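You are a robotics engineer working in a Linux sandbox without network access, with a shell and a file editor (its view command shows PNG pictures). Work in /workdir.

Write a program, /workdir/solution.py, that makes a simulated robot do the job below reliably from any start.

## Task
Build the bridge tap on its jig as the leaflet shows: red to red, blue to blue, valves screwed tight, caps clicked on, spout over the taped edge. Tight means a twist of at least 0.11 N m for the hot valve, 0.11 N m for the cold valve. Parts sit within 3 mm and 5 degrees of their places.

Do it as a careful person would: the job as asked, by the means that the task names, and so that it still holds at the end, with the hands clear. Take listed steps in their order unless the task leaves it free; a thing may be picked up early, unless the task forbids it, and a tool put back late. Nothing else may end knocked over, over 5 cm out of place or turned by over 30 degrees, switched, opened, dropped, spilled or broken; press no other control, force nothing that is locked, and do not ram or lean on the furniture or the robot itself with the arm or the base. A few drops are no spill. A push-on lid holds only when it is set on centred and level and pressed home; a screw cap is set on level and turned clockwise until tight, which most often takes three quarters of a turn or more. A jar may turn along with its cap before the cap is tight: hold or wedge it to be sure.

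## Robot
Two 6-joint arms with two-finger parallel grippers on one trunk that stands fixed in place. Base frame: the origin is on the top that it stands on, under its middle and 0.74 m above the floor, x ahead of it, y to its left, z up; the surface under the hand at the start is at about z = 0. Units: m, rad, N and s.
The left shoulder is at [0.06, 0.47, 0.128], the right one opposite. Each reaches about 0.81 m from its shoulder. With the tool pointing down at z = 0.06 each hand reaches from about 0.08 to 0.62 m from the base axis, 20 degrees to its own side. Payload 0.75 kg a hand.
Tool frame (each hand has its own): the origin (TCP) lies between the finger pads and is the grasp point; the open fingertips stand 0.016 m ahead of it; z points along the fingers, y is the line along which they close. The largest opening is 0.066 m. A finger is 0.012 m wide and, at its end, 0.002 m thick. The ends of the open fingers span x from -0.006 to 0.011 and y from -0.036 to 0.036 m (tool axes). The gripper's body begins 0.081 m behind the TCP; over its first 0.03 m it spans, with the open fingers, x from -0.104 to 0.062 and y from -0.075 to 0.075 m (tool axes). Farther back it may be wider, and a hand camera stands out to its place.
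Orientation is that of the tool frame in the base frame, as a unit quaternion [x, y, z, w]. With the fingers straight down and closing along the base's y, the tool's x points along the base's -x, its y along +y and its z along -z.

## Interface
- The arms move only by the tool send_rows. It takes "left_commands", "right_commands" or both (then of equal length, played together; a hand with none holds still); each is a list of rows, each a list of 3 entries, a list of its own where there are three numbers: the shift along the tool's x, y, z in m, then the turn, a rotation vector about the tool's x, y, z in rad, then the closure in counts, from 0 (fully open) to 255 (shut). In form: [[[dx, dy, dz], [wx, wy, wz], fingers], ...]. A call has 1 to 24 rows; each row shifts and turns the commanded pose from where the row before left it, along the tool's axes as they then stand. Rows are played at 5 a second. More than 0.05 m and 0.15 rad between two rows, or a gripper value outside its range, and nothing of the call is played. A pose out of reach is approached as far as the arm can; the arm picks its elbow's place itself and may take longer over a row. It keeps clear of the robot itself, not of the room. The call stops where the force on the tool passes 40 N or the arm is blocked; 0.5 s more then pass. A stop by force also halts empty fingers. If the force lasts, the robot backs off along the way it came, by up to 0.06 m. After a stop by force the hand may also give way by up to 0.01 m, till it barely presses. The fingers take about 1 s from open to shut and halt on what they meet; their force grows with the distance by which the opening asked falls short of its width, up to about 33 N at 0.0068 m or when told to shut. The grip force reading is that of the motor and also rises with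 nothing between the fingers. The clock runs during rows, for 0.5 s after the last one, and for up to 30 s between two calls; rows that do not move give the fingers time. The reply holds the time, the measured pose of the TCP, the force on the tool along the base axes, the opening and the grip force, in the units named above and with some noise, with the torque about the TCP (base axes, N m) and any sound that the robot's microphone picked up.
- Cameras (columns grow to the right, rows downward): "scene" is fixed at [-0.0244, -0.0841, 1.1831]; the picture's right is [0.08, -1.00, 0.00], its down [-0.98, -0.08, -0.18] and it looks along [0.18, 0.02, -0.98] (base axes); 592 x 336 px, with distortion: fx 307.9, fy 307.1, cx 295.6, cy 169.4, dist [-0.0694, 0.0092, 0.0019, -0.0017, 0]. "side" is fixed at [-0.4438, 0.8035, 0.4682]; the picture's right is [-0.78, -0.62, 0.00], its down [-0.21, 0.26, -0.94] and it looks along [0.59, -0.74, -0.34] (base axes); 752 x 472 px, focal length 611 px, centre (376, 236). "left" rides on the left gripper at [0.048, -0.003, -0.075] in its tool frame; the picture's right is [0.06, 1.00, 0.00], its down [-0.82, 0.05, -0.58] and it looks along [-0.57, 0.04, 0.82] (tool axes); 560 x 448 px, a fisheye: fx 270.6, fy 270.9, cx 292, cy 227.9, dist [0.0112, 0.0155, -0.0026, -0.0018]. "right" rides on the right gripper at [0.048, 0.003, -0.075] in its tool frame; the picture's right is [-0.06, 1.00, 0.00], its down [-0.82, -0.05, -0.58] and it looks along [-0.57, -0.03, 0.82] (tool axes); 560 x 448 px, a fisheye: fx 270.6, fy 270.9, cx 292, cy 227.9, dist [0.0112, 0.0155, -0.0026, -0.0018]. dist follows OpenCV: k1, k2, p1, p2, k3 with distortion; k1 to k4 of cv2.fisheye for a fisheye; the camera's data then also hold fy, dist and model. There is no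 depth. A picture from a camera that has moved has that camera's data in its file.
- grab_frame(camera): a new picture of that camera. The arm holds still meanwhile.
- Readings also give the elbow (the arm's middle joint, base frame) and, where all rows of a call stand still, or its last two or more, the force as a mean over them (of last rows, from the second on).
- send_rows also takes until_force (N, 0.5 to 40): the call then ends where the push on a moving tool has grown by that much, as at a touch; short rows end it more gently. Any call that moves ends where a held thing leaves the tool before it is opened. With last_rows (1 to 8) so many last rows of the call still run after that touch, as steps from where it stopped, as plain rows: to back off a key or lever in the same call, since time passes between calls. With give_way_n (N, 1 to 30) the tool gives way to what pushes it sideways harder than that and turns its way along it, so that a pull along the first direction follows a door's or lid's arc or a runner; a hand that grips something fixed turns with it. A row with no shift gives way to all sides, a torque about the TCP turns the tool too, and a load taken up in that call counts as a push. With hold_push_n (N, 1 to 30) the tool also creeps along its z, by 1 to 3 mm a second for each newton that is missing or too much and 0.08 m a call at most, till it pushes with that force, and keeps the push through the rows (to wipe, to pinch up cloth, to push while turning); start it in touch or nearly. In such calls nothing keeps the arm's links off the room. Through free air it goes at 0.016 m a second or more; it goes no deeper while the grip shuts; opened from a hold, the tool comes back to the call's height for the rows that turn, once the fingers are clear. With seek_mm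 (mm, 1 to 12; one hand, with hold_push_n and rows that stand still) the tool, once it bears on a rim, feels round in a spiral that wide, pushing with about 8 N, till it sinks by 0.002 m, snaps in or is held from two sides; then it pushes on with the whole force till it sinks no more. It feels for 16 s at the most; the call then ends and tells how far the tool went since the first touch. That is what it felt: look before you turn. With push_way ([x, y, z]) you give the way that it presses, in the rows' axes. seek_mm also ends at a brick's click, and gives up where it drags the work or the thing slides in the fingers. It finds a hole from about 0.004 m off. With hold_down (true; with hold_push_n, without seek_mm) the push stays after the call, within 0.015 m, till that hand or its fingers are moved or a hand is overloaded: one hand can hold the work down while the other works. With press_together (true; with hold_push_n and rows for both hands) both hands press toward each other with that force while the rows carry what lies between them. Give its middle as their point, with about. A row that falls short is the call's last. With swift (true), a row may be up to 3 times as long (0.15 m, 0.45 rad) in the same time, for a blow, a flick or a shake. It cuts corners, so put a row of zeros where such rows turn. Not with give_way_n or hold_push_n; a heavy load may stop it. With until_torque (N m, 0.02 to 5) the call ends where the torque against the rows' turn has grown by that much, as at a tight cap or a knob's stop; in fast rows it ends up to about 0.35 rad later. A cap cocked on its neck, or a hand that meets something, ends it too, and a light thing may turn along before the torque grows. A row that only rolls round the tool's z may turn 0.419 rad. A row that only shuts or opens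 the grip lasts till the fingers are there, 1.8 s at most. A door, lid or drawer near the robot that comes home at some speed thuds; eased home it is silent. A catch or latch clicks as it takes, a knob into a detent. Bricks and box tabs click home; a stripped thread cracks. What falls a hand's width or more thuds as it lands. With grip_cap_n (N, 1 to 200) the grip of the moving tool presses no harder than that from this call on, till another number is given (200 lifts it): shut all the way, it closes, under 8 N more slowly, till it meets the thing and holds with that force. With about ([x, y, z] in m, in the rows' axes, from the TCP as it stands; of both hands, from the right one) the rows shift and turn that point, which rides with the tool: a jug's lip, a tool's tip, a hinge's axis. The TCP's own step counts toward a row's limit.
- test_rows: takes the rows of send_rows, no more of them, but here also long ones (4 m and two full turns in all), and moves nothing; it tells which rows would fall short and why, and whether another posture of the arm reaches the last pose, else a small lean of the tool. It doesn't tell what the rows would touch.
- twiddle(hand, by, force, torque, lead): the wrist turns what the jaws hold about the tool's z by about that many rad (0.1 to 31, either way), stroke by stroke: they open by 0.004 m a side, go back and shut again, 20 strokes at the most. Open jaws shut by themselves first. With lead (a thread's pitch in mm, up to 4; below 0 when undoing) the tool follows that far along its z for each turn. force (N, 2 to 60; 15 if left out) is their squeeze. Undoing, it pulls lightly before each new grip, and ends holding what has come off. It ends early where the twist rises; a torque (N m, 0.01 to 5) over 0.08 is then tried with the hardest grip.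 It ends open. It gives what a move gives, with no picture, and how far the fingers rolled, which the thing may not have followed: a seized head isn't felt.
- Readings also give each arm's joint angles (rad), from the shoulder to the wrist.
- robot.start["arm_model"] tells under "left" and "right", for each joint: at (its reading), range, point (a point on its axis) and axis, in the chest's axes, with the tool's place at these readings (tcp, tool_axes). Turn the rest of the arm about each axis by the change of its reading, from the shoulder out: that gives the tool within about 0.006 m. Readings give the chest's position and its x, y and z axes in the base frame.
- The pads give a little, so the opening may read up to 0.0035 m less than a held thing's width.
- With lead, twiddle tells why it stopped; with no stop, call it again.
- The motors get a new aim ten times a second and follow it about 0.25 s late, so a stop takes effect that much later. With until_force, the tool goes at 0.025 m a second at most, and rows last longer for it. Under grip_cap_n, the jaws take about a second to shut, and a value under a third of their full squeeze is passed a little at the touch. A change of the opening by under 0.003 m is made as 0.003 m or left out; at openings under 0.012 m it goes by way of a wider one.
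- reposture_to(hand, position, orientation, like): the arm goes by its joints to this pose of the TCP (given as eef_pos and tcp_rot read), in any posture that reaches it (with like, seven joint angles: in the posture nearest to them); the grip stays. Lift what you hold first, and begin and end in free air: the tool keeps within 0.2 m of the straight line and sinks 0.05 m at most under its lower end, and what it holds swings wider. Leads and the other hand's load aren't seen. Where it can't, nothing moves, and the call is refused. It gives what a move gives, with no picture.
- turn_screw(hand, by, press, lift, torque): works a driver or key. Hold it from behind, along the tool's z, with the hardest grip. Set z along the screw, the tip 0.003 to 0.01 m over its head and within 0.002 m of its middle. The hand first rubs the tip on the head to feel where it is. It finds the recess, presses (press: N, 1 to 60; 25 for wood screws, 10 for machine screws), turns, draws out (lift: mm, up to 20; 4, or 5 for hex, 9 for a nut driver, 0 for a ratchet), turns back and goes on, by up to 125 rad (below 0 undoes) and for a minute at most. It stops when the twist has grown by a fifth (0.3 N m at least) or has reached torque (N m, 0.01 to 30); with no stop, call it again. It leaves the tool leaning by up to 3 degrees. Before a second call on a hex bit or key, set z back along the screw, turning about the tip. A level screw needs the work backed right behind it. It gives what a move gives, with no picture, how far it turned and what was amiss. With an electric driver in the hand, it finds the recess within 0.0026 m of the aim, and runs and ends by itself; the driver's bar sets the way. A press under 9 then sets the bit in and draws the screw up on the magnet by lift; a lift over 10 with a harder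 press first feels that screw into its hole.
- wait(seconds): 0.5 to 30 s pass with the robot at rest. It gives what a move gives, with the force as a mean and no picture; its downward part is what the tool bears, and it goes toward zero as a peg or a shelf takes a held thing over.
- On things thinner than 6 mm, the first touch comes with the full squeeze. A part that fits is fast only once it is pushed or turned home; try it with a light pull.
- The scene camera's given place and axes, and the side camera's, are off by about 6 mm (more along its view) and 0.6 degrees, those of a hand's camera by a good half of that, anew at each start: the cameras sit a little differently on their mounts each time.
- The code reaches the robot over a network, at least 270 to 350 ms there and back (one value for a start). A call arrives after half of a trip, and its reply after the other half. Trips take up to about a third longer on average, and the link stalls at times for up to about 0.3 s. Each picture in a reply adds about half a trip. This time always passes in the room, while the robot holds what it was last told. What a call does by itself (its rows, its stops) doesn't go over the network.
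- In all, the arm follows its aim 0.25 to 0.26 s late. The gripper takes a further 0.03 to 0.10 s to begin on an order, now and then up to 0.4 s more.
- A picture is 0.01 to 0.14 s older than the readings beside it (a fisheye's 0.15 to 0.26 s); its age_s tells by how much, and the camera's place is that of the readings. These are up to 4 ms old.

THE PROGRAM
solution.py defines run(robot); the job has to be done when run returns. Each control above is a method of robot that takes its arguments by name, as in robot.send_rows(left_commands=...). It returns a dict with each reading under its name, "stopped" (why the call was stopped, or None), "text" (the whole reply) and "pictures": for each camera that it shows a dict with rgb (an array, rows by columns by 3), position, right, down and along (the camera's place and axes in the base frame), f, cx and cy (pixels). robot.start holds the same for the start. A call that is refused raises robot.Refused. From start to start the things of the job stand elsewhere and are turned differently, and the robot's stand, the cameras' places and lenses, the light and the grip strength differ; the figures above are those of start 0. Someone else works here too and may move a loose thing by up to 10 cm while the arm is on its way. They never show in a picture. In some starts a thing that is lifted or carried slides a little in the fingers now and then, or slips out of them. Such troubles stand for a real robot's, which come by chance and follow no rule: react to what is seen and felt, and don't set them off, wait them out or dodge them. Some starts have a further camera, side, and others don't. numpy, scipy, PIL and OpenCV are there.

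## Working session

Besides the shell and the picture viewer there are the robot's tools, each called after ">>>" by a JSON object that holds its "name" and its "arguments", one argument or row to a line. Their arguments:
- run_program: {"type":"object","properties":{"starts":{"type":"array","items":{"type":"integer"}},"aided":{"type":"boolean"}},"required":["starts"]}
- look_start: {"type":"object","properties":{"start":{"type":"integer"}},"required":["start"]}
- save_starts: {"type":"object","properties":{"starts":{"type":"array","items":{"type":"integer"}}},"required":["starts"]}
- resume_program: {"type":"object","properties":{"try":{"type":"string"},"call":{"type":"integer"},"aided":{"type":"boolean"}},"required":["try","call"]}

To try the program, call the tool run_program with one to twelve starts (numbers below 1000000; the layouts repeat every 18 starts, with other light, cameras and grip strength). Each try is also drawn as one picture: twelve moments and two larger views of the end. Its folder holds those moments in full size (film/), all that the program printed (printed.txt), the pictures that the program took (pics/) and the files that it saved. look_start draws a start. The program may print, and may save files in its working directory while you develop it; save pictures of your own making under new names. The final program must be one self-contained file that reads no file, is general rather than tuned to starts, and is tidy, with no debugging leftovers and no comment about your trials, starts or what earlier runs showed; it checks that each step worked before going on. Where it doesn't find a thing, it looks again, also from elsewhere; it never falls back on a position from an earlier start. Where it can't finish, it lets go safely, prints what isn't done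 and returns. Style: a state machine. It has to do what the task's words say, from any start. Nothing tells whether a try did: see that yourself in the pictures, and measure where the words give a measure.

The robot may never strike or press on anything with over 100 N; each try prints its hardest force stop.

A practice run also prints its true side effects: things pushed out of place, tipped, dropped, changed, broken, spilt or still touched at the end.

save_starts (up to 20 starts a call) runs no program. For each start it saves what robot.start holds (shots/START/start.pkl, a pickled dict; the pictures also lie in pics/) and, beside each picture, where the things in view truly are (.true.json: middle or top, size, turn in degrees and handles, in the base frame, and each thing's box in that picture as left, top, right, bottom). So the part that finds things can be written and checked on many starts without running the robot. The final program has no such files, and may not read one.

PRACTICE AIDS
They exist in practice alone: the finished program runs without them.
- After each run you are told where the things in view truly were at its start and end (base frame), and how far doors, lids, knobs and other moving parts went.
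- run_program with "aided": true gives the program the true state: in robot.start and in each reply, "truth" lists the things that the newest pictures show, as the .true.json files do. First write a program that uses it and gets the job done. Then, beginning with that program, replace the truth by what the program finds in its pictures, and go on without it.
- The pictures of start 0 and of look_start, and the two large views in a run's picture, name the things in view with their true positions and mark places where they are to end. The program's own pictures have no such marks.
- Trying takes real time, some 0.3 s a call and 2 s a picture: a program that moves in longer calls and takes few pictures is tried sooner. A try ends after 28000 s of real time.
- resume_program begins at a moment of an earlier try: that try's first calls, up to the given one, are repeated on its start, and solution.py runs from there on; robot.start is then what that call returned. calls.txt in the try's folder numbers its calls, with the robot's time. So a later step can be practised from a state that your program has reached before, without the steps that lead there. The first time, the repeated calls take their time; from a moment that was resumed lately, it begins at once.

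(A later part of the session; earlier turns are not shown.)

>>> {"name": "run_program", "arguments": {
  "starts": [11,13],
  "aided": true
}}

```text
start 11: the program ran to its end; ended at 420 s after 197 calls; force stops 0; side effects: none; picture: runs/006_start11/film.png
truly, at the start (base frame, m): tap body middle [0.416, 0.396, 0.061], turned -111.0 degrees; base flange middle [0.478, 0.045, 0.008], turned -19.0 degrees; valve shroud middle [0.237, 0.2, 0.012], turned 12.0 degrees; cross handle middle [0.244, -0.213, 0.008], turned -116.0 degrees; base flange middle [0.226, 0.35, 0.008], turned 146.0 degrees; valve shroud middle [0.156, 0.002, 0.012], turned -7.0 degrees; cross handle middle [0.298, -0.304, 0.008], turned -107.0 degrees; bearing ring middle [0.225, 0.07, 0.005], turned -168.0 degrees; swan-neck spout middle [0.424, -0.361, 0.116], turned -85.0 degrees; hot valve middle [0.244, -0.407, 0.01], turned -120.0 degrees; red index cap middle [0.086, -0.245, 0.007], turned 134.0 degrees; cold valve middle [0.238, -0.023, 0.01], turned -44.0 degrees; blue index cap middle [0.12, -0.061, 0.007], turned 173.0 degrees; parts board middle [0.437, -0.304, 0.025], turned -85.0 degrees; mug middle [0.7, -0.6, 0.048], turned -160.0 degrees
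truly, at the end (base frame, m): tap body middle [0.416, 0.396, 0.061], turned -111.0 degrees; base flange middle [0.478, 0.045, 0.008], turned -19.0 degrees; valve shroud middle [0.237, 0.2, 0.012], turned 12.0 degrees; cross handle middle [0.244, -0.213, 0.008], turned -116.0 degrees; base flange middle [0.226, 0.35, 0.008], turned 146.0 degrees; valve shroud middle [0.156, 0.002, 0.012], turned -7.0 degrees; cross handle middle [0.298, -0.304, 0.008], turned -107.0 degrees; bearing ring middle [0.225, 0.07, 0.005], turned -168.0 degrees; swan-neck spout middle [0.424, -0.361, 0.116], turned -85.0 degrees; hot valve middle [0.244, -0.407, 0.01], turned -120.0 degrees; red index cap middle [0.086, -0.245, 0.007], turned 134.0 degrees; cold valve middle [0.238, -0.023, 0.01], turned -44.0 degrees; blue index cap middle [0.12, -0.061, 0.007], turned 173.0 degrees; parts board middle [0.437, -0.304, 0.025], turned -85.0 degrees
28  0.44 -1.  ] [ 1.74  0.67 -1.  ] [-0.58 -0.01 -0.55]
valve shroud [-2.66  0.57 -2.33] [ 0.12 -1.37 -1.09] [-2.25  2.02 -1.86] [-2.06  3.18 -1.46] [0.6  0.67 0.3 ]
base flange [-1.8   0.46  0.83] [1.86 0.05 1.65] [-1.3   0.63 -0.55] [-1.49  0.98 -0.62] [-0.09  0.19 -0.04]
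base flange [ 1.53  1.86 32.5 ] [ 1.8   1.93 31.79] [ 1.7   2.13 31.59] [ 1.83  2.59 31.4 ] [ 0.03 -0.68  0.3 ]
base flange [-0.97 -0.76  1.56] [ 0.   -0.96  0.26] [ 0.   -0.65  0.26] [-0.25  0.41  0.68] [ 0.23 -0.08  0.12]
valve shroud [ 0.8  -3.61 -5.24] [-0.11  2.23 -8.87] [-0.18  0.3  -4.13] [ 0.21  1.29 -3.91] [-0.09  0.15 -0.08]
valve shroud [-0.69 -0.7   1.26] [ 2.11 -1.44  2.39] [-0.33 -0.18 -0.66] [ 0.09  0.49 -0.65] [ 0.14 -0.12 -0.14]
valve shroud [-1.39 -0.08 -2.79] [-0.88  2.12 -1.98] [ 0.2  -0.71 -2.64] [ 0.97  0.95 -1.99] [ 0.06 -0.03  0.03]
bearing ring [ 0.36 -0.59  0.3 ] [-0.7   0.84 -0.13] [ 0.06 -0.29  0.1 ] [0.14 0.54 0.03] [ 0.05 -0.16  0.01]
bearing ring [-0.83  0.74  0.99] [ 2.4  -0.11  2.73] [-0.22  0.34  1.09] [-0.37  0.73  0.76] [-0.   -0.18 -0.16]
bearing ring [-0.67 -0.03  0.04] [ 0.2  -1.91  1.32] [-0.09 -1.53  1.13] [ 0.32 -0.4   1.47] [-0.04 -0.15 -0.08]
cross handle [-0.35 -1.42 -3.39] [-0.36 -1.03 -2.97] [ 0.04 -0.71 -0.96] [-0.48 -0.1  -1.08] [0.39 0.37 0.16]
cross handle [-2.04 -0.57 -0.85] [0.86 1.45 0.6 ] [-1.62 -0.66 -1.13] [-2.72 -0.64 -0.76] [-0.25  0.14  0.04]
cross handle [1.1  1.71 0.65] [ 1.41  0.29 -0.46] [ 0.52 -0.18 -0.33] [ 0.73  0.37 -0.85] [ 0.34 -0.2  -0.23]
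red index cap [ 1.43 -0.68  0.06] [-0.03  1.97  0.64] [-0.65  1.19  1.27] [-1.94  2.18  1.07] [-0.04 -0.41  0.02]
red index cap [ 0.2  -0.29 -0.27] [0.39 1.45 1.16] [-0.48 -1.2  -0.32] [-1.57 -0.95 -0.34] [-0.18  0.33 -0.1 ]
red index cap [-0.87 -0.91 -0.38] [-0.06 -0.32 -0.67] [-0.16 -0.42  0.12] [-0.11  0.85 -0.08] [0.25 0.15 0.01]
cold valve [-0.1   3.18 -3.75] [ 1.33 -1.32 -7.79] [-1.39 -0.42 -3.17] [-2.17  0.56 -3.21] [-0.06  0.48 -0.14]
cold valve [-0.7   0.46  1.52] [0.2  1.29 1.44] [0.19 1.34 0.81] [-0.88  1.5   1.21] [ 0.46  0.07 -0.52]
cold valve [ 2.43 -1.62 -1.17] [-0.28 -1.02 -2.39] [ 1.32 -0.61  0.73] [1.19 0.32 0.14] [0.41 0.1  0.09]
blue index cap [ 2.43 -1.54  1.46] [0.1  1.46 1.88] [ 0.71 -1.73 -0.06] [-0.24 -0.49 -0.21] [ 0.36  0.4  -0.13]
blue index cap [-1.93  1.53  3.05] [ 0.08 -0.57  0.85] [-0.44  2.45  2.78] [-1.52  2.9   3.17] [ 0.25 -0.32 -0.56]
blue index cap [ 2.51 -0.    0.63] [ 0.3   0.91 -0.16] [ 1.52 -1.32 -0.29] [ 1.41 -0.26 -0.92] [0.16 0.27 0.56]

start 13: the program crashed; ended at 425 s after 206 calls; force stops 3, the hardest at 55 N; side effects: none; picture: runs/006_start13/film.png
truly, at the start (base frame, m): tap body middle [0.387, 0.279, 0.061], turned 125.0 degrees; base flange middle [0.143, 0.351, 0.008], turned -33.0 degrees; valve shroud middle [0.226, 0.271, 0.012], turned -51.0 degrees; cross handle middle [0.44, -0.075, 0.008], turned 74.0 degrees; base flange middle [0.07, 0.126, 0.008], turned 133.0 degrees; valve shroud middle [0.173, 0.037, 0.012], turned 64.0 degrees; cross handle middle [0.222, -0.285, 0.008], turned 17.0 degrees; bearing ring middle [0.484, 0.038, 0.005], turned 153.0 degrees; swan-neck spout middle [0.487, -0.355, 0.116], turned -76.0 degrees; hot valve middle [0.505, -0.131,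 0.01], turned -91.0 degrees; red index cap middle [0.244, -0.176, 0.007], turned 49.0 degrees; cold valve middle [0.176, -0.206, 0.01], turned 8.0 degrees; blue index cap middle [0.253, -0.074, 0.007], turned -48.0 degrees; parts board middle [0.491, -0.297, 0.025], turned -75.0 degrees; leaflet middle [0.635, 0.172, 0.133], turned -94.0 degrees
truly, at the end (base frame, m): tap body middle [0.387, 0.279, 0.061], turned 125.0 degrees; base flange middle [0.143, 0.351, 0.008], turned -33.0 degrees; valve shroud middle [0.226, 0.271, 0.012], turned -51.0 degrees; cross handle middle [0.44, -0.075, 0.008], turned 74.0 degrees; base flange middle [0.07, 0.126, 0.008], turned 133.0 degrees; valve shroud middle [0.173, 0.037, 0.012], turned 64.0 degrees; cross handle middle [0.222, -0.285, 0.008], turned 17.0 degrees; bearing ring middle [0.484, 0.038, 0.005], turned 153.0 degrees; swan-neck spout middle [0.487, -0.355, 0.116], turned -76.0 degrees; hot valve middle [0.505, -0.131, 0.01], turned -91.0 degrees; red index cap middle [0.244, -0.176, 0.007], turned 49.0 degrees; cold valve middle [0.176, -0.206, 0.01], turned 8.0 degrees; blue index cap middle [0.253, -0.074, 0.007], turned -48.0 degrees; parts board middle [0.491, -0.297, 0.025], turned -75.0 degrees
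[0.61 0.04 0.52] [0.14 0.15 0.13]
valve shroud [-0.47 -0.87  3.55] [-0.07 -0.36  2.35] [0.22 0.03 1.16] [ 0.87 -1.68  0.7 ] [ 0.13  0.01 -0.11]
cross handle [-0.39 -0.21  4.61] [-0.49 -0.1   4.82] [-0.29 -0.1   4.72] [ 0.48 -0.54  4.72] [-0.01 -0.06 -0.43]
cross handle [ 1.25  0.61 17.67] [ 1.35  0.69 17.78] [ 1.94  0.94 18.13] [ 3.16  0.03 17.49] [ 0.71 -1.31 -0.35]
cross handle [-0.02  0.24  1.07] [0.48 0.74 0.69] [0.18 0.54 1.96] [ 1.08 -0.09  2.13] [ 0.12  0.11 -0.05]
cross handle [-1.62  0.    3.14] [ 1.44 -0.76  0.35] [-0.45  0.14 -0.73] [ 1.16 -0.88 -1.64] [0.3  0.15 0.35]
cross handle [-0.25 -0.36  2.11] [ 1.76  0.14 -0.37] [1.17 1.03 0.75] [1.95 0.81 0.99] [-0.27 -0.28 -0.5 ]
red index cap [1.93 0.04 0.36] [-0.38  0.74 -0.35] [ 0.34 -0.27  0.56] [ 1.11 -0.84  0.55] [0.05 0.09 0.28]
red index cap [0.78 1.03 1.63] [-0.04  0.54 -0.62] [0.85 3.36 3.86] [2.69 1.6  2.46] [-0.   -0.33 -0.58]
red index cap [ 1.03  0.09 -1.66] [-0.07 -0.19 -2.43] [-0.27 -0.91 -0.75] [ 0.84 -1.23 -0.02] [0.04 0.42 0.2 ]
cold valve [ 0.88 -0.98 -0.11] [0.79 1.11 1.38] [ 0.2   0.   -0.22] [ 1.26 -0.15 -0.33] [ 0.02 -0.13 -0.05]
cold valve [0.77 1.44 1.51] [-1.12 -0.63 -0.12] [-1.41 -0.09 -0.19] [ 0.51 -1.12 -0.8 ] [-0.22  0.24  0.22]
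cold valve [0.2  2.03 1.19] [ 0.11 -0.57  0.49] [-0.49  0.83  0.2 ] [0.42 0.45 0.66] [-0.26  0.17  0.01]
blue index cap [ 0.57 -1.28 -0.64] [2.13 2.65 2.21] [-0.46 -0.47 -1.43] [ 0.6  -1.16 -1.7 ] [ 0.01  0.18 -0.05]
blue index cap [ 2.86  1.84 17.8 ] [ 3.06  2.01 17.79] [ 3.56  2.5  17.51] [ 5.26  1.45 16.78] [ 1.63 -1.66 -0.63]
blue index cap [-0.69 -1.61 -2.64] [-0.19  1.1  -0.51] [-0.89 -3.13 -2.38] [ 0.04 -3.33 -1.98] [0.52 0.81 0.07]
Traceback (most recent call last):
  File "solution.py", line 838, in run
    park(hand)
    ~~~~^^^^^^
  File "solution.py", line 800, in park
    if p[2] < 0.27: hand.glide(shift(0.15 * (0.06 - p[0]), 0.15 * (hand.linkage.shoulder[1] - p[1]), 0.28 - p[2]) @ hand.pose, 0.04, rest=0)
                    ~~~~~~~~~~^^^^^^^^^^^^^^^^^^^^^^^^^^^^^^^^^^^^^^^^^^^^^^^^^^^^^^^^^^^^^^^^^^^^^^^^^^^^^^^^^^^^^^^^^^^^^^^^^^^^^^^^^^^^^^
  File "solution.py", line 658, in glide
    raise Trouble(f"the {self.side} arm cannot go straight to its goal")
<run_path>.Trouble: the right arm cannot go straight to its goal
```

```bash
cd /workdir; ls; wc -l src/*.py dev/*.py; cat src/a_geometry.py src/b_shapes.py src/c_parts.py
```

```text
__pycache__
dev
my
pics
runs
shots
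solution.py
src
start0
   94 src/a_geometry.py
  135 src/b_shapes.py
   27 src/c_parts.py
  176 src/d_vision.py
  110 src/e_arm.py
  149 src/f_hand.py
   71 src/g_calibration.py
   60 dev/base0.py
   25 dev/devlog.py
   20 dev/exp1.py
   32 dev/exp_common.py
   53 dev/lib.py
   53 dev/t_cal.py
   18 dev/t_cal2.py
   13 dev/t_fing.py
   29 dev/t_fing2.py
   25 dev/t_fric.py
   32 dev/t_jig.py
   33 dev/util.py
 1155 total
import cv2
import numpy as np
from scipy.spatial import ConvexHull
from scipy.spatial.transform import Rotation

MM = 0.001
DEG = np.pi / 180
UP = np.array([0.0, 0.0, 1.0])


# ---------------------------------------------------------------- rigid motions

def turn(vector):
    return cv2.Rodrigues(np.asarray(vector, float))[0]


def turn_vector(rotation):
    return Rotation.from_matrix(rotation).as_rotvec()


def frame(place=(0, 0, 0), rotation=None):
    pose = np.eye(4)
    pose[:3, 3] = place
    if rotation is not None:
        pose[:3, :3] = rotation
    return pose


def shift(x=0.0, y=0.0, z=0.0):
    return frame((x, y, z))


def about_x(angle):
    return frame(rotation=turn((angle, 0, 0)))


def about_y(angle):
    return frame(rotation=turn((0, angle, 0)))


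def about_z(angle):
    return frame(rotation=turn((0, 0, angle)))


def inverse(pose):
    return frame(-pose[:3, :3].T @ pose[:3, 3], pose[:3, :3].T)


def apply(pose, points):
    return np.asarray(points, float) @ pose[:3, :3].T + pose[:3, 3]


def nudge(twist):
    """The pose of a twist: three shifts, then a rotation vector."""
    return frame(twist[:3], turn(twist[3:]))


def twist_of(pose):
    return np.concatenate([pose[:3, 3], turn_vector(pose[:3, :3])])


def carry(pose):
    """The matrix that rewrites a twist from a pose's own frame into its parent's."""
    rotation = pose[:3, :3]
    matrix = np.zeros((6, 6))
    matrix[:3, :3] = matrix[3:, 3:] = rotation
    matrix[:3, 3:] = np.cross(pose[:3, 3], rotation.T).T
    return matrix


def spread(shifts, turns):
    """A covariance from standard deviations in mm and degrees."""
    return np.diag(np.concatenate([np.ones(3) * shifts * MM, np.ones(3) * turns * DEG]) ** 2)


def unit(vector):
    vector = np.asarray(vector, float)
    return vector / np.maximum(np.linalg.norm(vector, axis=-1, keepdims=True), 1e-12)


def length(vector):
    return float(np.linalg.norm(vector))


def wrap(angle, period=2 * np.pi):
    return (angle + period / 2) % period - period / 2


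def angle_between(a, b):
    return float(np.arccos(np.clip(unit(a) @ unit(b), -1, 1)))


def heading(pose):
    return float(np.arctan2(pose[1, 0], pose[0, 0]))


# ---------------------------------------------------------------- solids and their visible edges

GAP = 0.15 * MM


class Lathe:
    """A solid of revolution. Its outline runs from the foot outward and up, as (radius, height, edge weight) in mm."""

    def __init__(self, outline, pose=None, pitch=2.0, side=1.0):
        outline = np.array(outline, float)
        self.pose = np.eye(4) if pose is None else pose
        self.side = side
        radius, height = outline[:, 0] * MM, outline[:, 1] * MM
        self.r, self.z, self.dr, self.dz = radius[:-1], height[:-1], np.diff(radius), np.diff(height)
        self.normal = unit(np.stack([self.dz, -self.dr], 1))
        padded = np.vstack([self.normal[:1], self.normal, self.normal[-1:]])
        corner = unit(padded[:-1] + padded[1:])
        rims = []
        for i in np.nonzero(outline[:, 2])[0]:
            count = max(12, 4 * int(1.5 * outline[i, 0] / pitch + 0.37))
            angle = (np.arange(count) + 0.5) * 2 * np.pi / count
            out = np.stack([np.cos(angle), np.sin(angle), 0 * angle], 1)
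            rims.append(np.column_stack([out * radius[i] + UP * height[i], np.cross(UP, out),
                                         out * corner[i, 0] + UP * corner[i, 1], np.full(count, outline[i, 2])]))
        self.rims = np.vstack(rims) if rims else np.zeros((0, 10))
        counts = (np.hypot(self.dr, self.dz) / (pitch * MM) + 0.37).astype(int) * (self.dz > 1e-9)
        self.band = np.repeat(np.arange(len(counts)), counts)
        self.along = np.concatenate([(np.arange(n) + 0.5) / max(n, 1) for n in counts])

    def edges(self, eye):
        """Rows of point, tangent, outward direction and weight: the rims, and the flanks as seen from the eye."""
        i = self.band
        r, z = self.r[i] + self.along * self.dr[i], self.z[i] + self.along * self.dz[i]
        nr, nz = self.normal[i].T
        cosine = (r - nz / nr * (eye[2] - z)) / max(np.hypot(eye[0], eye[1]), 1e-9)
        rows = [self.rims]
        for sign in (1, -1):
            angle = np.arctan2(eye[1], eye[0]) + sign * np.arccos(np.clip(cosine, -1, 1))
            c, s = np.cos(angle), np.sin(angle)
            rows.append(np.column_stack([r * c, r * s, z, -nz * c, -nz * s, nr, nr * c, nr * s, nz,
                                         self.side * (np.abs(cosine) < 0.95)]))
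        return np.vstack(rows)

    def hides(self, points, eye):
        d = eye - points
        flat = np.abs(self.dz) < 1e-9
        dd, pd = (d[:, :2] ** 2).sum(1)[:, None], (points[:, :2] * d[:, :2]).sum(1)[:, None]
        pp = (points[:, :2] ** 2).sum(1)[:, None]
        pz, dz = points[:, 2:], np.where(np.abs(d[:, 2:]) < 1e-9, 1e-9, d[:, 2:])
        t = (self.z[flat] - pz) / dz
        share = (np.sqrt(np.maximum(pp + 2 * pd * t + dd * t * t, 0)) - self.r[flat]) / self.dr[flat]
        hit = ((t > 0) & (t < 1) & (share >= 0) & (share <= 1)).any(1)
        slope = self.dr[~flat] / self.dz[~flat]
        r0, r1 = self.r[~flat] + slope * (pz - self.z[~flat]), slope * dz
        a, b, c = dd - r1 * r1 + 1e-15, pd - r0 * r1, pp - r0 * r0
        square = b * b - a * c
        for sign in (1, -1):
            t = (-b + sign * np.sqrt(np.maximum(square, 0))) / a
            share = (pz + t * dz - self.z[~flat]) / self.dz[~flat]
            hit |= ((square > 0) & (t > 0) & (t < 1) & (share >= 0) & (share <= 1)).any(1)
        return hit


class Block:
    """The convex hull of some corners (mm), with those of its edges that show, as (corner, corner, weight)."""

    def __init__(self, corners, lines, pose=None, pitch=2.0):
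        self.pose = np.eye(4) if pose is None else pose
        self.corners = np.array(corners, float) * MM
        planes = ConvexHull(self.corners).equations
        planes = planes[np.unique(planes.round(6), axis=0, return_index=True)[1]]
        self.normals, self.limits = planes[:, :3], -planes[:, 3]
        rows = []
        for i, j, weight in lines:
            start, end = self.corners[i], self.corners[j]
            depth = self.limits - self.normals @ (start + end) / 2
            way = unit(self.normals[depth < depth.min() + 1e-5].sum(0))
            count = int(length(end - start) / (pitch * MM) + 0.37) if weight else 0
            rows += [[*(start + (end - start) * (k + 0.5) / count), *unit(end - start), *way, weight] for k in range(count)]
        self.rows = np.array(rows).reshape(-1, 10)

    def edges(self, eye):
        return self.rows.copy()

    def hides(self, points, eye):
        rate = (eye - points) @ self.normals.T + 1e-15
        t = (self.limits - points @ self.normals.T) / rate
        return np.where(rate < 0, t, 0).max(1).clip(0) < np.where(rate > 0, t, 1).min(1).clip(None, 1) - 1e-9


def prism(corners, low, high, pose=None, pitch=2.0, weights=(1, 1, 1), top=None):
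    """A polygon drawn from one height to another; the weights are those of its foot, side and top edges."""
    n = len(corners)
    lines = [line for i in range(n) for line in ((i, (i + 1) % n, weights[0]), (i, n + i, weights[1]),
                                                 (n + i, n + (i + 1) % n, weights[2]))]
    return Block([(*c, low) for c in corners] + [(*c, high) for c in top or corners], lines, pose, pitch)


def rectangle(x, y, wide, deep):
    return [(x - wide / 2, y - deep / 2), (x + wide / 2, y - deep / 2), (x + wide / 2, y + deep / 2),
            (x - wide / 2, y + deep / 2)]


class Shape:
    """Solids that move as one."""

    def __init__(self, solids):
        self.solids = [(solid, solid.pose, inverse(solid.pose)) for solid in solids]

    def joined(self, other, pose):
        both = Shape([])
        both.solids = self.solids + [(solid, pose @ place, back @ inverse(pose)) for solid, place, back in other.solids]
        return both

    def edges(self, eye):
        parts = []
        for solid, place, back in self.solids:
            rows = solid.edges(apply(back, eye))
            rows[:, :9] = (rows[:, :9].reshape(-1, 3) @ place[:3, :3].T).reshape(-1, 9)
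            rows[:, :3] += place[:3, 3]
            parts.append(rows)
        return np.vstack(parts)

    def hides(self, points, eye):
        hidden = np.zeros(len(points), bool)
        for solid, _, back in self.solids:
            hidden[~hidden] = solid.hides(apply(back, points[~hidden]), apply(back, eye))
        return hidden

    def visible_edges(self, eye):
        rows = self.edges(eye)
        rows = rows[rows[:, 9] > 0]
        return rows[~self.hides(rows[:, :3] + GAP * rows[:, 6:9], eye)]


# ---------------------------------------------------------------- the things of the job (mm)

PEG_Y = 0.09
BOARD_TOP = 0.0283
PEG_TOP = 0.0784


def jig_shape():
    solids = [prism(rectangle(0, 0, 120, 300), 0, 28.3, pitch=6, weights=(0.3, 0.2, 0.5), top=rectangle(-0.4, 0, 119, 298.7))]
    for sign in (1, -1):
        solids.append(prism(rectangle(-45.9, sign * 90, 20, 44.1), 28.3, 28.4, pitch=3, weights=(0, 0, 1.5)))
        solids.append(Lathe([(7.3, 28.3, 0), (7.15, 28.3, 1), (7.15, 75.9, 0.5), (5.25, 78.4, 0.5), (0, 78.4, 0)],
                            shift(y=sign * PEG_Y), pitch=3))
    return Shape(solids)


def finger_shape(opening):
    """Both fingers, in the tool's frame."""
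    corners = [(8.15, 0, 16), (-1.8, 0, 15.8), (-22.9, 5.4, -48), (19.5, 4.6, -38.4),
               (8.15, 1.85, 16), (-1.8, 1.85, 15.8), (-22.9, 22, -48), (19.5, 23.6, -38.4)]
    return Shape([Block([(x, sign * (y + opening / MM / 2), z) for x, y, z in corners],
                        [(0, 1, 2), (1, 2, 1), (4, 7, 1), (0, 4, 1)], pitch=1.5) for sign in (1, -1)])


JIG = jig_shape()
```

```bash
cd /workdir; cat src/d_vision.py src/e_arm.py
```

```text
# ---------------------------------------------------------------- pictures, and fitting shapes to them

EDGE_FLOOR = 0.014
DIRECTIONS = 8


class View:
    """One picture with its lens."""

    def __init__(self, picture):
        self.rgb = np.ascontiguousarray(picture["rgb"])
        self.height, self.width = self.rgb.shape[:2]
        self.focal = np.array([picture["f"], picture.get("fy", picture["f"])], float)
        self.centre = np.array([picture["cx"], picture["cy"]], float)
        self.fisheye = picture.get("model") == "fisheye"
        self.dist = np.array(picture.get("dist", np.zeros(5)), float)
        axes = np.array([picture["right"], picture["down"], picture["along"]], float).T
        self.told = frame(picture["position"], Rotation.from_matrix(axes).as_matrix())
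        self.pose = self.told
        pixels = self.rgb[::4, ::4].reshape(-1, 3)
        self.ground = np.median(pixels[pixels[:, 1] >= np.percentile(pixels[:, 1], 50)], axis=0).astype(np.float32) + 1
        self.colour = cv2.GaussianBlur(self.rgb.astype(np.float32), (0, 0), 0.7) / self.ground
        red, green, blue = cv2.split(self.colour)
        self.tones = cv2.merge([(red + 2 * green + blue) / 4, 1.2 * (red - green), 0.7 * (green - blue)])
        rows, columns = np.mgrid[:self.height, :self.width]
        self.usable = (np.minimum(rows, self.height - 1 - rows) > 2) & (np.minimum(columns, self.width - 1 - columns) > 2)
        if self.fisheye:
            self.usable &= np.hypot(columns - self.centre[0], rows - self.centre[1]) < 285
        self._responses = None

    def project(self, points):
        """Pixels of points in the camera's frame."""
        k = self.dist
        if self.fisheye:
            r = np.maximum(np.hypot(points[..., 0], points[..., 1]), 1e-12)
            t = np.arctan2(r, points[..., 2])
            tt = t * t
            plane = points[..., :2] * (t * (1 + tt * (k[0] + tt * (k[1] + tt * (k[2] + tt * k[3])))) / r)[..., None]
        else:
            x, y = np.moveaxis(points[..., :2] / np.maximum(points[..., 2:], 1e-3), -1, 0)
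            rr = np.minimum(x * x + y * y, 3)
            gain = 1 + rr * (k[0] + rr * (k[1] + rr * k[4]))
            plane = np.stack([x * gain + 2 * k[2] * x * y + k[3] * (rr + 2 * x * x),
                              y * gain + 2 * k[3] * x * y + k[2] * (rr + 2 * y * y)], -1)
        return plane * self.focal + self.centre

    def ray(self, pixel):
        """The direction of a pixel in the camera's frame."""
        wanted = (np.asarray(pixel, float) - self.centre) / self.focal
        guess = wanted.copy()
        for _ in range(6):
            size = np.maximum(np.linalg.norm(guess, axis=-1, keepdims=True), 1e-9)
            way = np.concatenate([guess, size / np.tan(size) if self.fisheye else np.ones_like(size)], -1)
            guess = guess + wanted - (self.project(way) - self.centre) / self.focal
        return unit(way)

    def sees(self, pixels):
        index = np.rint(pixels).astype(int)
        return self.usable[index[..., 1].clip(0, self.height - 1), index[..., 0].clip(0, self.width - 1)]

    def sample(self, image, pixels):
        pixels = pixels.astype(np.float32)
        return cv2.remap(image, pixels[..., 0], pixels[..., 1], cv2.INTER_LINEAR, borderMode=cv2.BORDER_REPLICATE)

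    def responses(self):
        """How much each pixel looks like an edge, for each of a few directions."""
        if self._responses is None:
            gx, gy = (cv2.Scharr(self.tones, -1, *order, scale=1 / 32) for order in ((1, 0), (0, 1)))
            xx, xy, yy = (gx * gx).sum(2), (gx * gy).sum(2), (gy * gy).sum(2)
            angles = np.arange(DIRECTIONS) * np.pi / DIRECTIONS
            across = [np.sqrt(np.maximum(c * c * xx + 2 * c * s * xy + s * s * yy, 0))
                      for c, s in zip(np.cos(angles).tolist(), np.sin(angles).tolist())]
            self._responses = []
            for i in range(DIRECTIONS):
                clear = np.maximum(across[i] - across[(i + DIRECTIONS // 2) % DIRECTIONS], 0)
                level = clear * clear / (clear * clear + (1.5 * EDGE_FLOOR) ** 2)
                self._responses.append(np.where(self.usable, level, np.float32(0.2)))
        return self._responses


class Contour:
    """The edge points of a shape that a view should show, with the shape at a pose in the camera's frame."""

    def __init__(self, view, shape, pose, screens=()):
        rows = shape.visible_edges(inverse(pose)[:3, 3])
        seen = apply(pose, rows[:, :3])
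        pixels = view.project(seen)
        tangent = view.project(seen + 1e-4 * rows[:, 3:6] @ pose[:3, :3].T) - pixels
        scale = 1e-4 * view.focal[0] / np.linalg.norm(seen, axis=1)
        keep = view.sees(pixels) & (np.linalg.norm(tangent, axis=1) > 0.15 * scale)
        self.share = keep.sum() / max(len(keep), 1)
        for screen, place in screens:
            back = inverse(place)
            lifted = apply(back @ pose, rows[:, :3] + GAP * rows[:, 6:9])
            keep[keep] = ~screen.hides(lifted[keep], back[:3, 3])
        self.points, self.pixels, self.weights = rows[keep, :3], pixels[keep], rows[keep, 9]
        self.tangents = unit(tangent[keep])
        self.normals = self.tangents[:, ::-1] * [1, -1]

    def nearest_edges(self, view, reach):
        """For each point, the offset of the likeliest edge across it and how clear that edge is (0 to 1)."""
        steps = np.arange(-np.ceil(reach) - 1.5, np.ceil(reach) + 1.75, 0.5)
        line = self.pixels[:, None] + steps[:, None] * self.normals[:, None]
        left, middle, right = (view.sample(view.tones, line + k * self.tangents[:, None]) for k in (-1, 0, 1))
        tones = (left + middle + right) / 3
        across = np.linalg.norm(tones[:, 2:] - tones[:, :-2], axis=2)
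        along = np.linalg.norm(right - left, axis=2)[:, 1:-1] / 2
        before, here, after = across[:, :-2], across[:, 1:-1], across[:, 2:]
        offsets = steps[2:-2] + 0.25 * (before - after) / np.minimum(before - 2 * here + after, -1e-9)
        clear = np.maximum(here - along[:, 1:-1], 0)
        level = clear ** 2 / (clear ** 2 + EDGE_FLOOR ** 2) * (here >= before) * (here > after) * view.sees(line[:, 2:-2])
        offsets = np.where(level > 0, offsets, reach)
        best = (level * (clear + 1e-9) ** 0.25 * np.exp(-np.square(offsets / reach))).argmax(1)
        index = np.arange(len(best))
        return offsets[index, best], level[index, best]


class Fit:
    """A shape's pose in the camera's frame, how well the edges agree (0 to 1), and what the picture alone fixes."""

    def __init__(self, pose, score=0.0, count=0, information=None, surprise=0.0):
        self.pose, self.score, self.count, self.surprise = pose, score, count, surprise
        self.information = np.zeros((6, 6)) if information is None else information


def fit_shape(view, shape, guess, doubt, start=None, reaches=(4, 2.5, 1.5, 1.2), screens=()):
    """Moves a shape onto the picture's edges; doubt is the covariance of the guess, in the shape's own frame."""
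    pose = guess if start is None else start
    prior = np.linalg.inv(doubt)
    for reach in reaches:
        contour = Contour(view, shape, pose, screens)
        if len(contour.points) < 12:
            return Fit(pose)
        offsets, level = contour.nearest_edges(view, reach)
        seen = apply(pose, contour.points)
        slope = np.stack([((view.project(seen + 1e-5 * axis) - contour.pixels) * contour.normals).sum(1) / 1e-5
                          for axis in pose[:3, :3].T], 1)
        jacobian = np.hstack([slope, np.cross(contour.points, slope)])
        strayed = twist_of(inverse(guess) @ pose)
        step = np.zeros(6)
        for width in (1.0, 0.6, 0.4, 0.4):
            error = offsets - jacobian @ step
            weights = contour.weights * level / (1 + np.square(error / (width * reach))) ** 2
            information = (jacobian.T * weights) @ jacobian
            step = np.linalg.solve(information + prior, (jacobian.T * weights) @ offsets - prior @ strayed)
        pose = pose @ nudge(step)
    agree = level * np.exp(-0.5 * np.square((offsets - jacobian @ step) / 0.7))
    strayed = twist_of(inverse(guess) @ pose)
    return Fit(pose, float(agree @ contour.weights / contour.weights.sum()), len(agree), information,
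               float(np.sqrt(strayed @ prior @ strayed)))


def slide_shape(view, shape, pose, radius, peaks=1, screens=()):
    """Slides a shape's outline over the picture; gives the best scores, each with the pose swung to that place."""
    contour = Contour(view, shape, pose, screens)
    if len(contour.points) < 12:
        return []
    responses = view.responses()
    radius = int(radius)
    total = np.zeros((2 * radius + 1, 2 * radius + 1), np.float32)
    bins = np.rint(np.arctan2(contour.normals[:, 1], contour.normals[:, 0]) / np.pi * DIRECTIONS).astype(int) % DIRECTIONS
    chosen = np.unique(np.linspace(0, len(bins) - 1, 160).astype(int))
    for i in chosen:
        x, y = np.rint(contour.pixels[i]).tolist()
        total += float(contour.weights[i]) * cv2.getRectSubPix(responses[bins[i]], total.shape, (x, y))
    total /= contour.weights[chosen].sum()
    middle = contour.pixels.mean(0)
    found = []
    for _ in range(peaks):
        y, x = np.unravel_index(total.argmax(), total.shape)
        old, new = view.ray(np.array([middle, middle + [x - radius, y - radius]]))
        found.append((float(total[y, x]), frame(rotation=turn(np.cross(old, new))) @ pose))
        total[max(y - 3, 0):y + 4, max(x - 3, 0):x + 4] = 0
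    return found


# ---------------------------------------------------------------- the arm's geometry and the room

JOINT_LOW = np.array([-3.0, -1.75, 0.38, -2.95, 0.25, -2.97])
JOINT_HIGH = np.array([3.0, 1.17, 3.0, 2.95, 2.14, 2.97])
UPPER_ARM = np.array([0.0595, 0.0, 0.3])
FOREARM = 0.3
WRIST_TO_TOOL = 0.1998
FULL_OPENING = 0.066
FINGERS_DOWN = np.diag([-1.0, 1.0, -1.0, 1.0])


def spins(angles, axis):
    matrices = np.zeros((len(angles), 3, 3))
    a, b = (axis + 1) % 3, (axis + 2) % 3
    matrices[:, axis, axis] = 1
    matrices[:, a, a] = matrices[:, b, b] = np.cos(angles)
    matrices[:, b, a] = np.sin(angles)
    matrices[:, a, b] = -matrices[:, b, a]
    return matrices


class Linkage:
    """One six-joint arm, elbow up."""

    def __init__(self, model, chest):
        self.shoulder = np.array(model["point"][1]) + chest
        self.sense = np.sign(model["axis"][0][2])

    def links(self, joints):
        """Elbow, wrist, tool place and tool axes for rows of joint angles."""
        q = np.atleast_2d(joints).T
        axes = spins(self.sense * q[0], 2) @ spins(q[1], 1)
        elbow = self.shoulder + axes @ UPPER_ARM
        axes = axes @ spins(q[2], 1)
        wrist = elbow + FOREARM * axes[:, :, 2]
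        axes = axes @ spins(self.sense * q[3], 2) @ spins(q[4], 1) @ spins(self.sense * q[5], 2)
        return elbow, wrist, wrist + WRIST_TO_TOOL * axes[:, :, 2], axes

    def forward(self, joints):
        _, _, place, axes = self.links(joints)
        return frame(place[0], axes[0])

    def solve(self, pose):
        """Joint angles for a tool pose; a pose out of reach gives a straight elbow."""
        x, y, z = pose[:3, 3] - WRIST_TO_TOOL * pose[:3, 2] - self.shoulder
        upper, crook = length(UPPER_ARM), np.arctan2(UPPER_ARM[0], UPPER_ARM[2])
        bend = np.arccos(np.clip((x * x + y * y + z * z - upper ** 2 - FOREARM ** 2) / (2 * upper * FOREARM), -1, 1))
        lean = np.arctan2(np.hypot(x, y), z) - np.arctan2(FOREARM * np.sin(bend), upper + FOREARM * np.cos(bend))
        swing = np.arctan2(y, x)
        rest = (turn((0, 0, swing)) @ turn((0, lean + bend, 0))).T @ pose[:3, :3]
        return np.array([self.sense * swing, lean - crook, bend + crook, self.sense * np.arctan2(rest[1, 2], rest[0, 2]),
                         np.arccos(np.clip(rest[2, 2], -1, 1)), self.sense * np.arctan2(rest[2, 1], -rest[2, 0])])


def joint_margin(joints):
    return float(np.minimum(joints - JOINT_LOW, JOINT_HIGH - joints).min())


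def hand_balls(opening):
    """Balls (x, y, z, radius) that fill the hand, in the tool's frame."""
    half = opening / MM / 2
    balls = [(52, 0, -80, 15), (30, 0, -85, 16), (-78, 0, -120, 30), (-48, 0, -122, 20), (0, 0, -135, 42), (0, 0, -170, 36)]
    for sign in (1, -1):
        balls += [(x, sign * (half + y), z, r) for x, y, z, r in (
            (6, 1.5, 13.5, 2.5), (0, 1.5, 13.5, 2.5), (7, 4, 6, 3.5), (-1.5, 4, 6, 3.5), (7, 6.5, -3, 5), (-3, 6.5, -3, 5),
            (8, 10, -16, 7), (-6, 10, -16, 7), (9, 14, -32, 10), (-8, 14, -32, 10), (14, 17, -52, 13), (-10, 17, -52, 14),
            (0, 18, -70, 18))]
        balls += [(x, sign * y, -98, 19) for x in (-14, 14) for y in (25, 57)]
    return np.array(balls) * MM


class Room:
    """Named obstacles: boxes and upright cylinders, each as a pose, half sizes and whether it is round."""

    def __init__(self):
        self.things = {}

    def put(self, name, pieces):
        self.things[name] = pieces

    def drop(self, name):
        self.things.pop(name, None)

    def pieces(self, without=()):
        chosen = [piece for name, pieces in self.things.items() if name not in without for piece in pieces]
        return (np.array([inverse(pose) for pose, _, _ in chosen]), np.array([half for _, half, _ in chosen]),
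                np.array([is_round for _, _, is_round in chosen]))

    @staticmethod
    def gaps(pieces, balls):
        """The least distance to any piece, for each row of balls."""
        backs, halves, rounds = pieces
        local = np.abs(balls[:, None, :, :3] @ backs[:, :3, :3].transpose(0, 2, 1) + backs[:, None, :3, 3])
        local[:, rounds, :, 0] = np.hypot(local[:, rounds, :, 0], local[:, rounds, :, 1])
        local[:, rounds, :, 1] = 0
        out = local - halves[:, None]
        distance = np.sqrt(np.square(np.maximum(out, 0)).sum(3)) + np.minimum(out.max(3), 0)
        return (distance - balls[:, None, :, 3]).min((1, 2))


def box(pose, x, y, z):
    """An obstacle that spans these ranges (mm) in a frame."""
    low, high = np.array([x, y, z], float).T * MM
    return pose @ frame((low + high) / 2), (high - low) / 2, False


def post(pose, radius, low, high):
    return pose @ shift(z=(low + high) / 2 * MM), np.array([radius, radius, (high - low) / 2]) * MM, True
```

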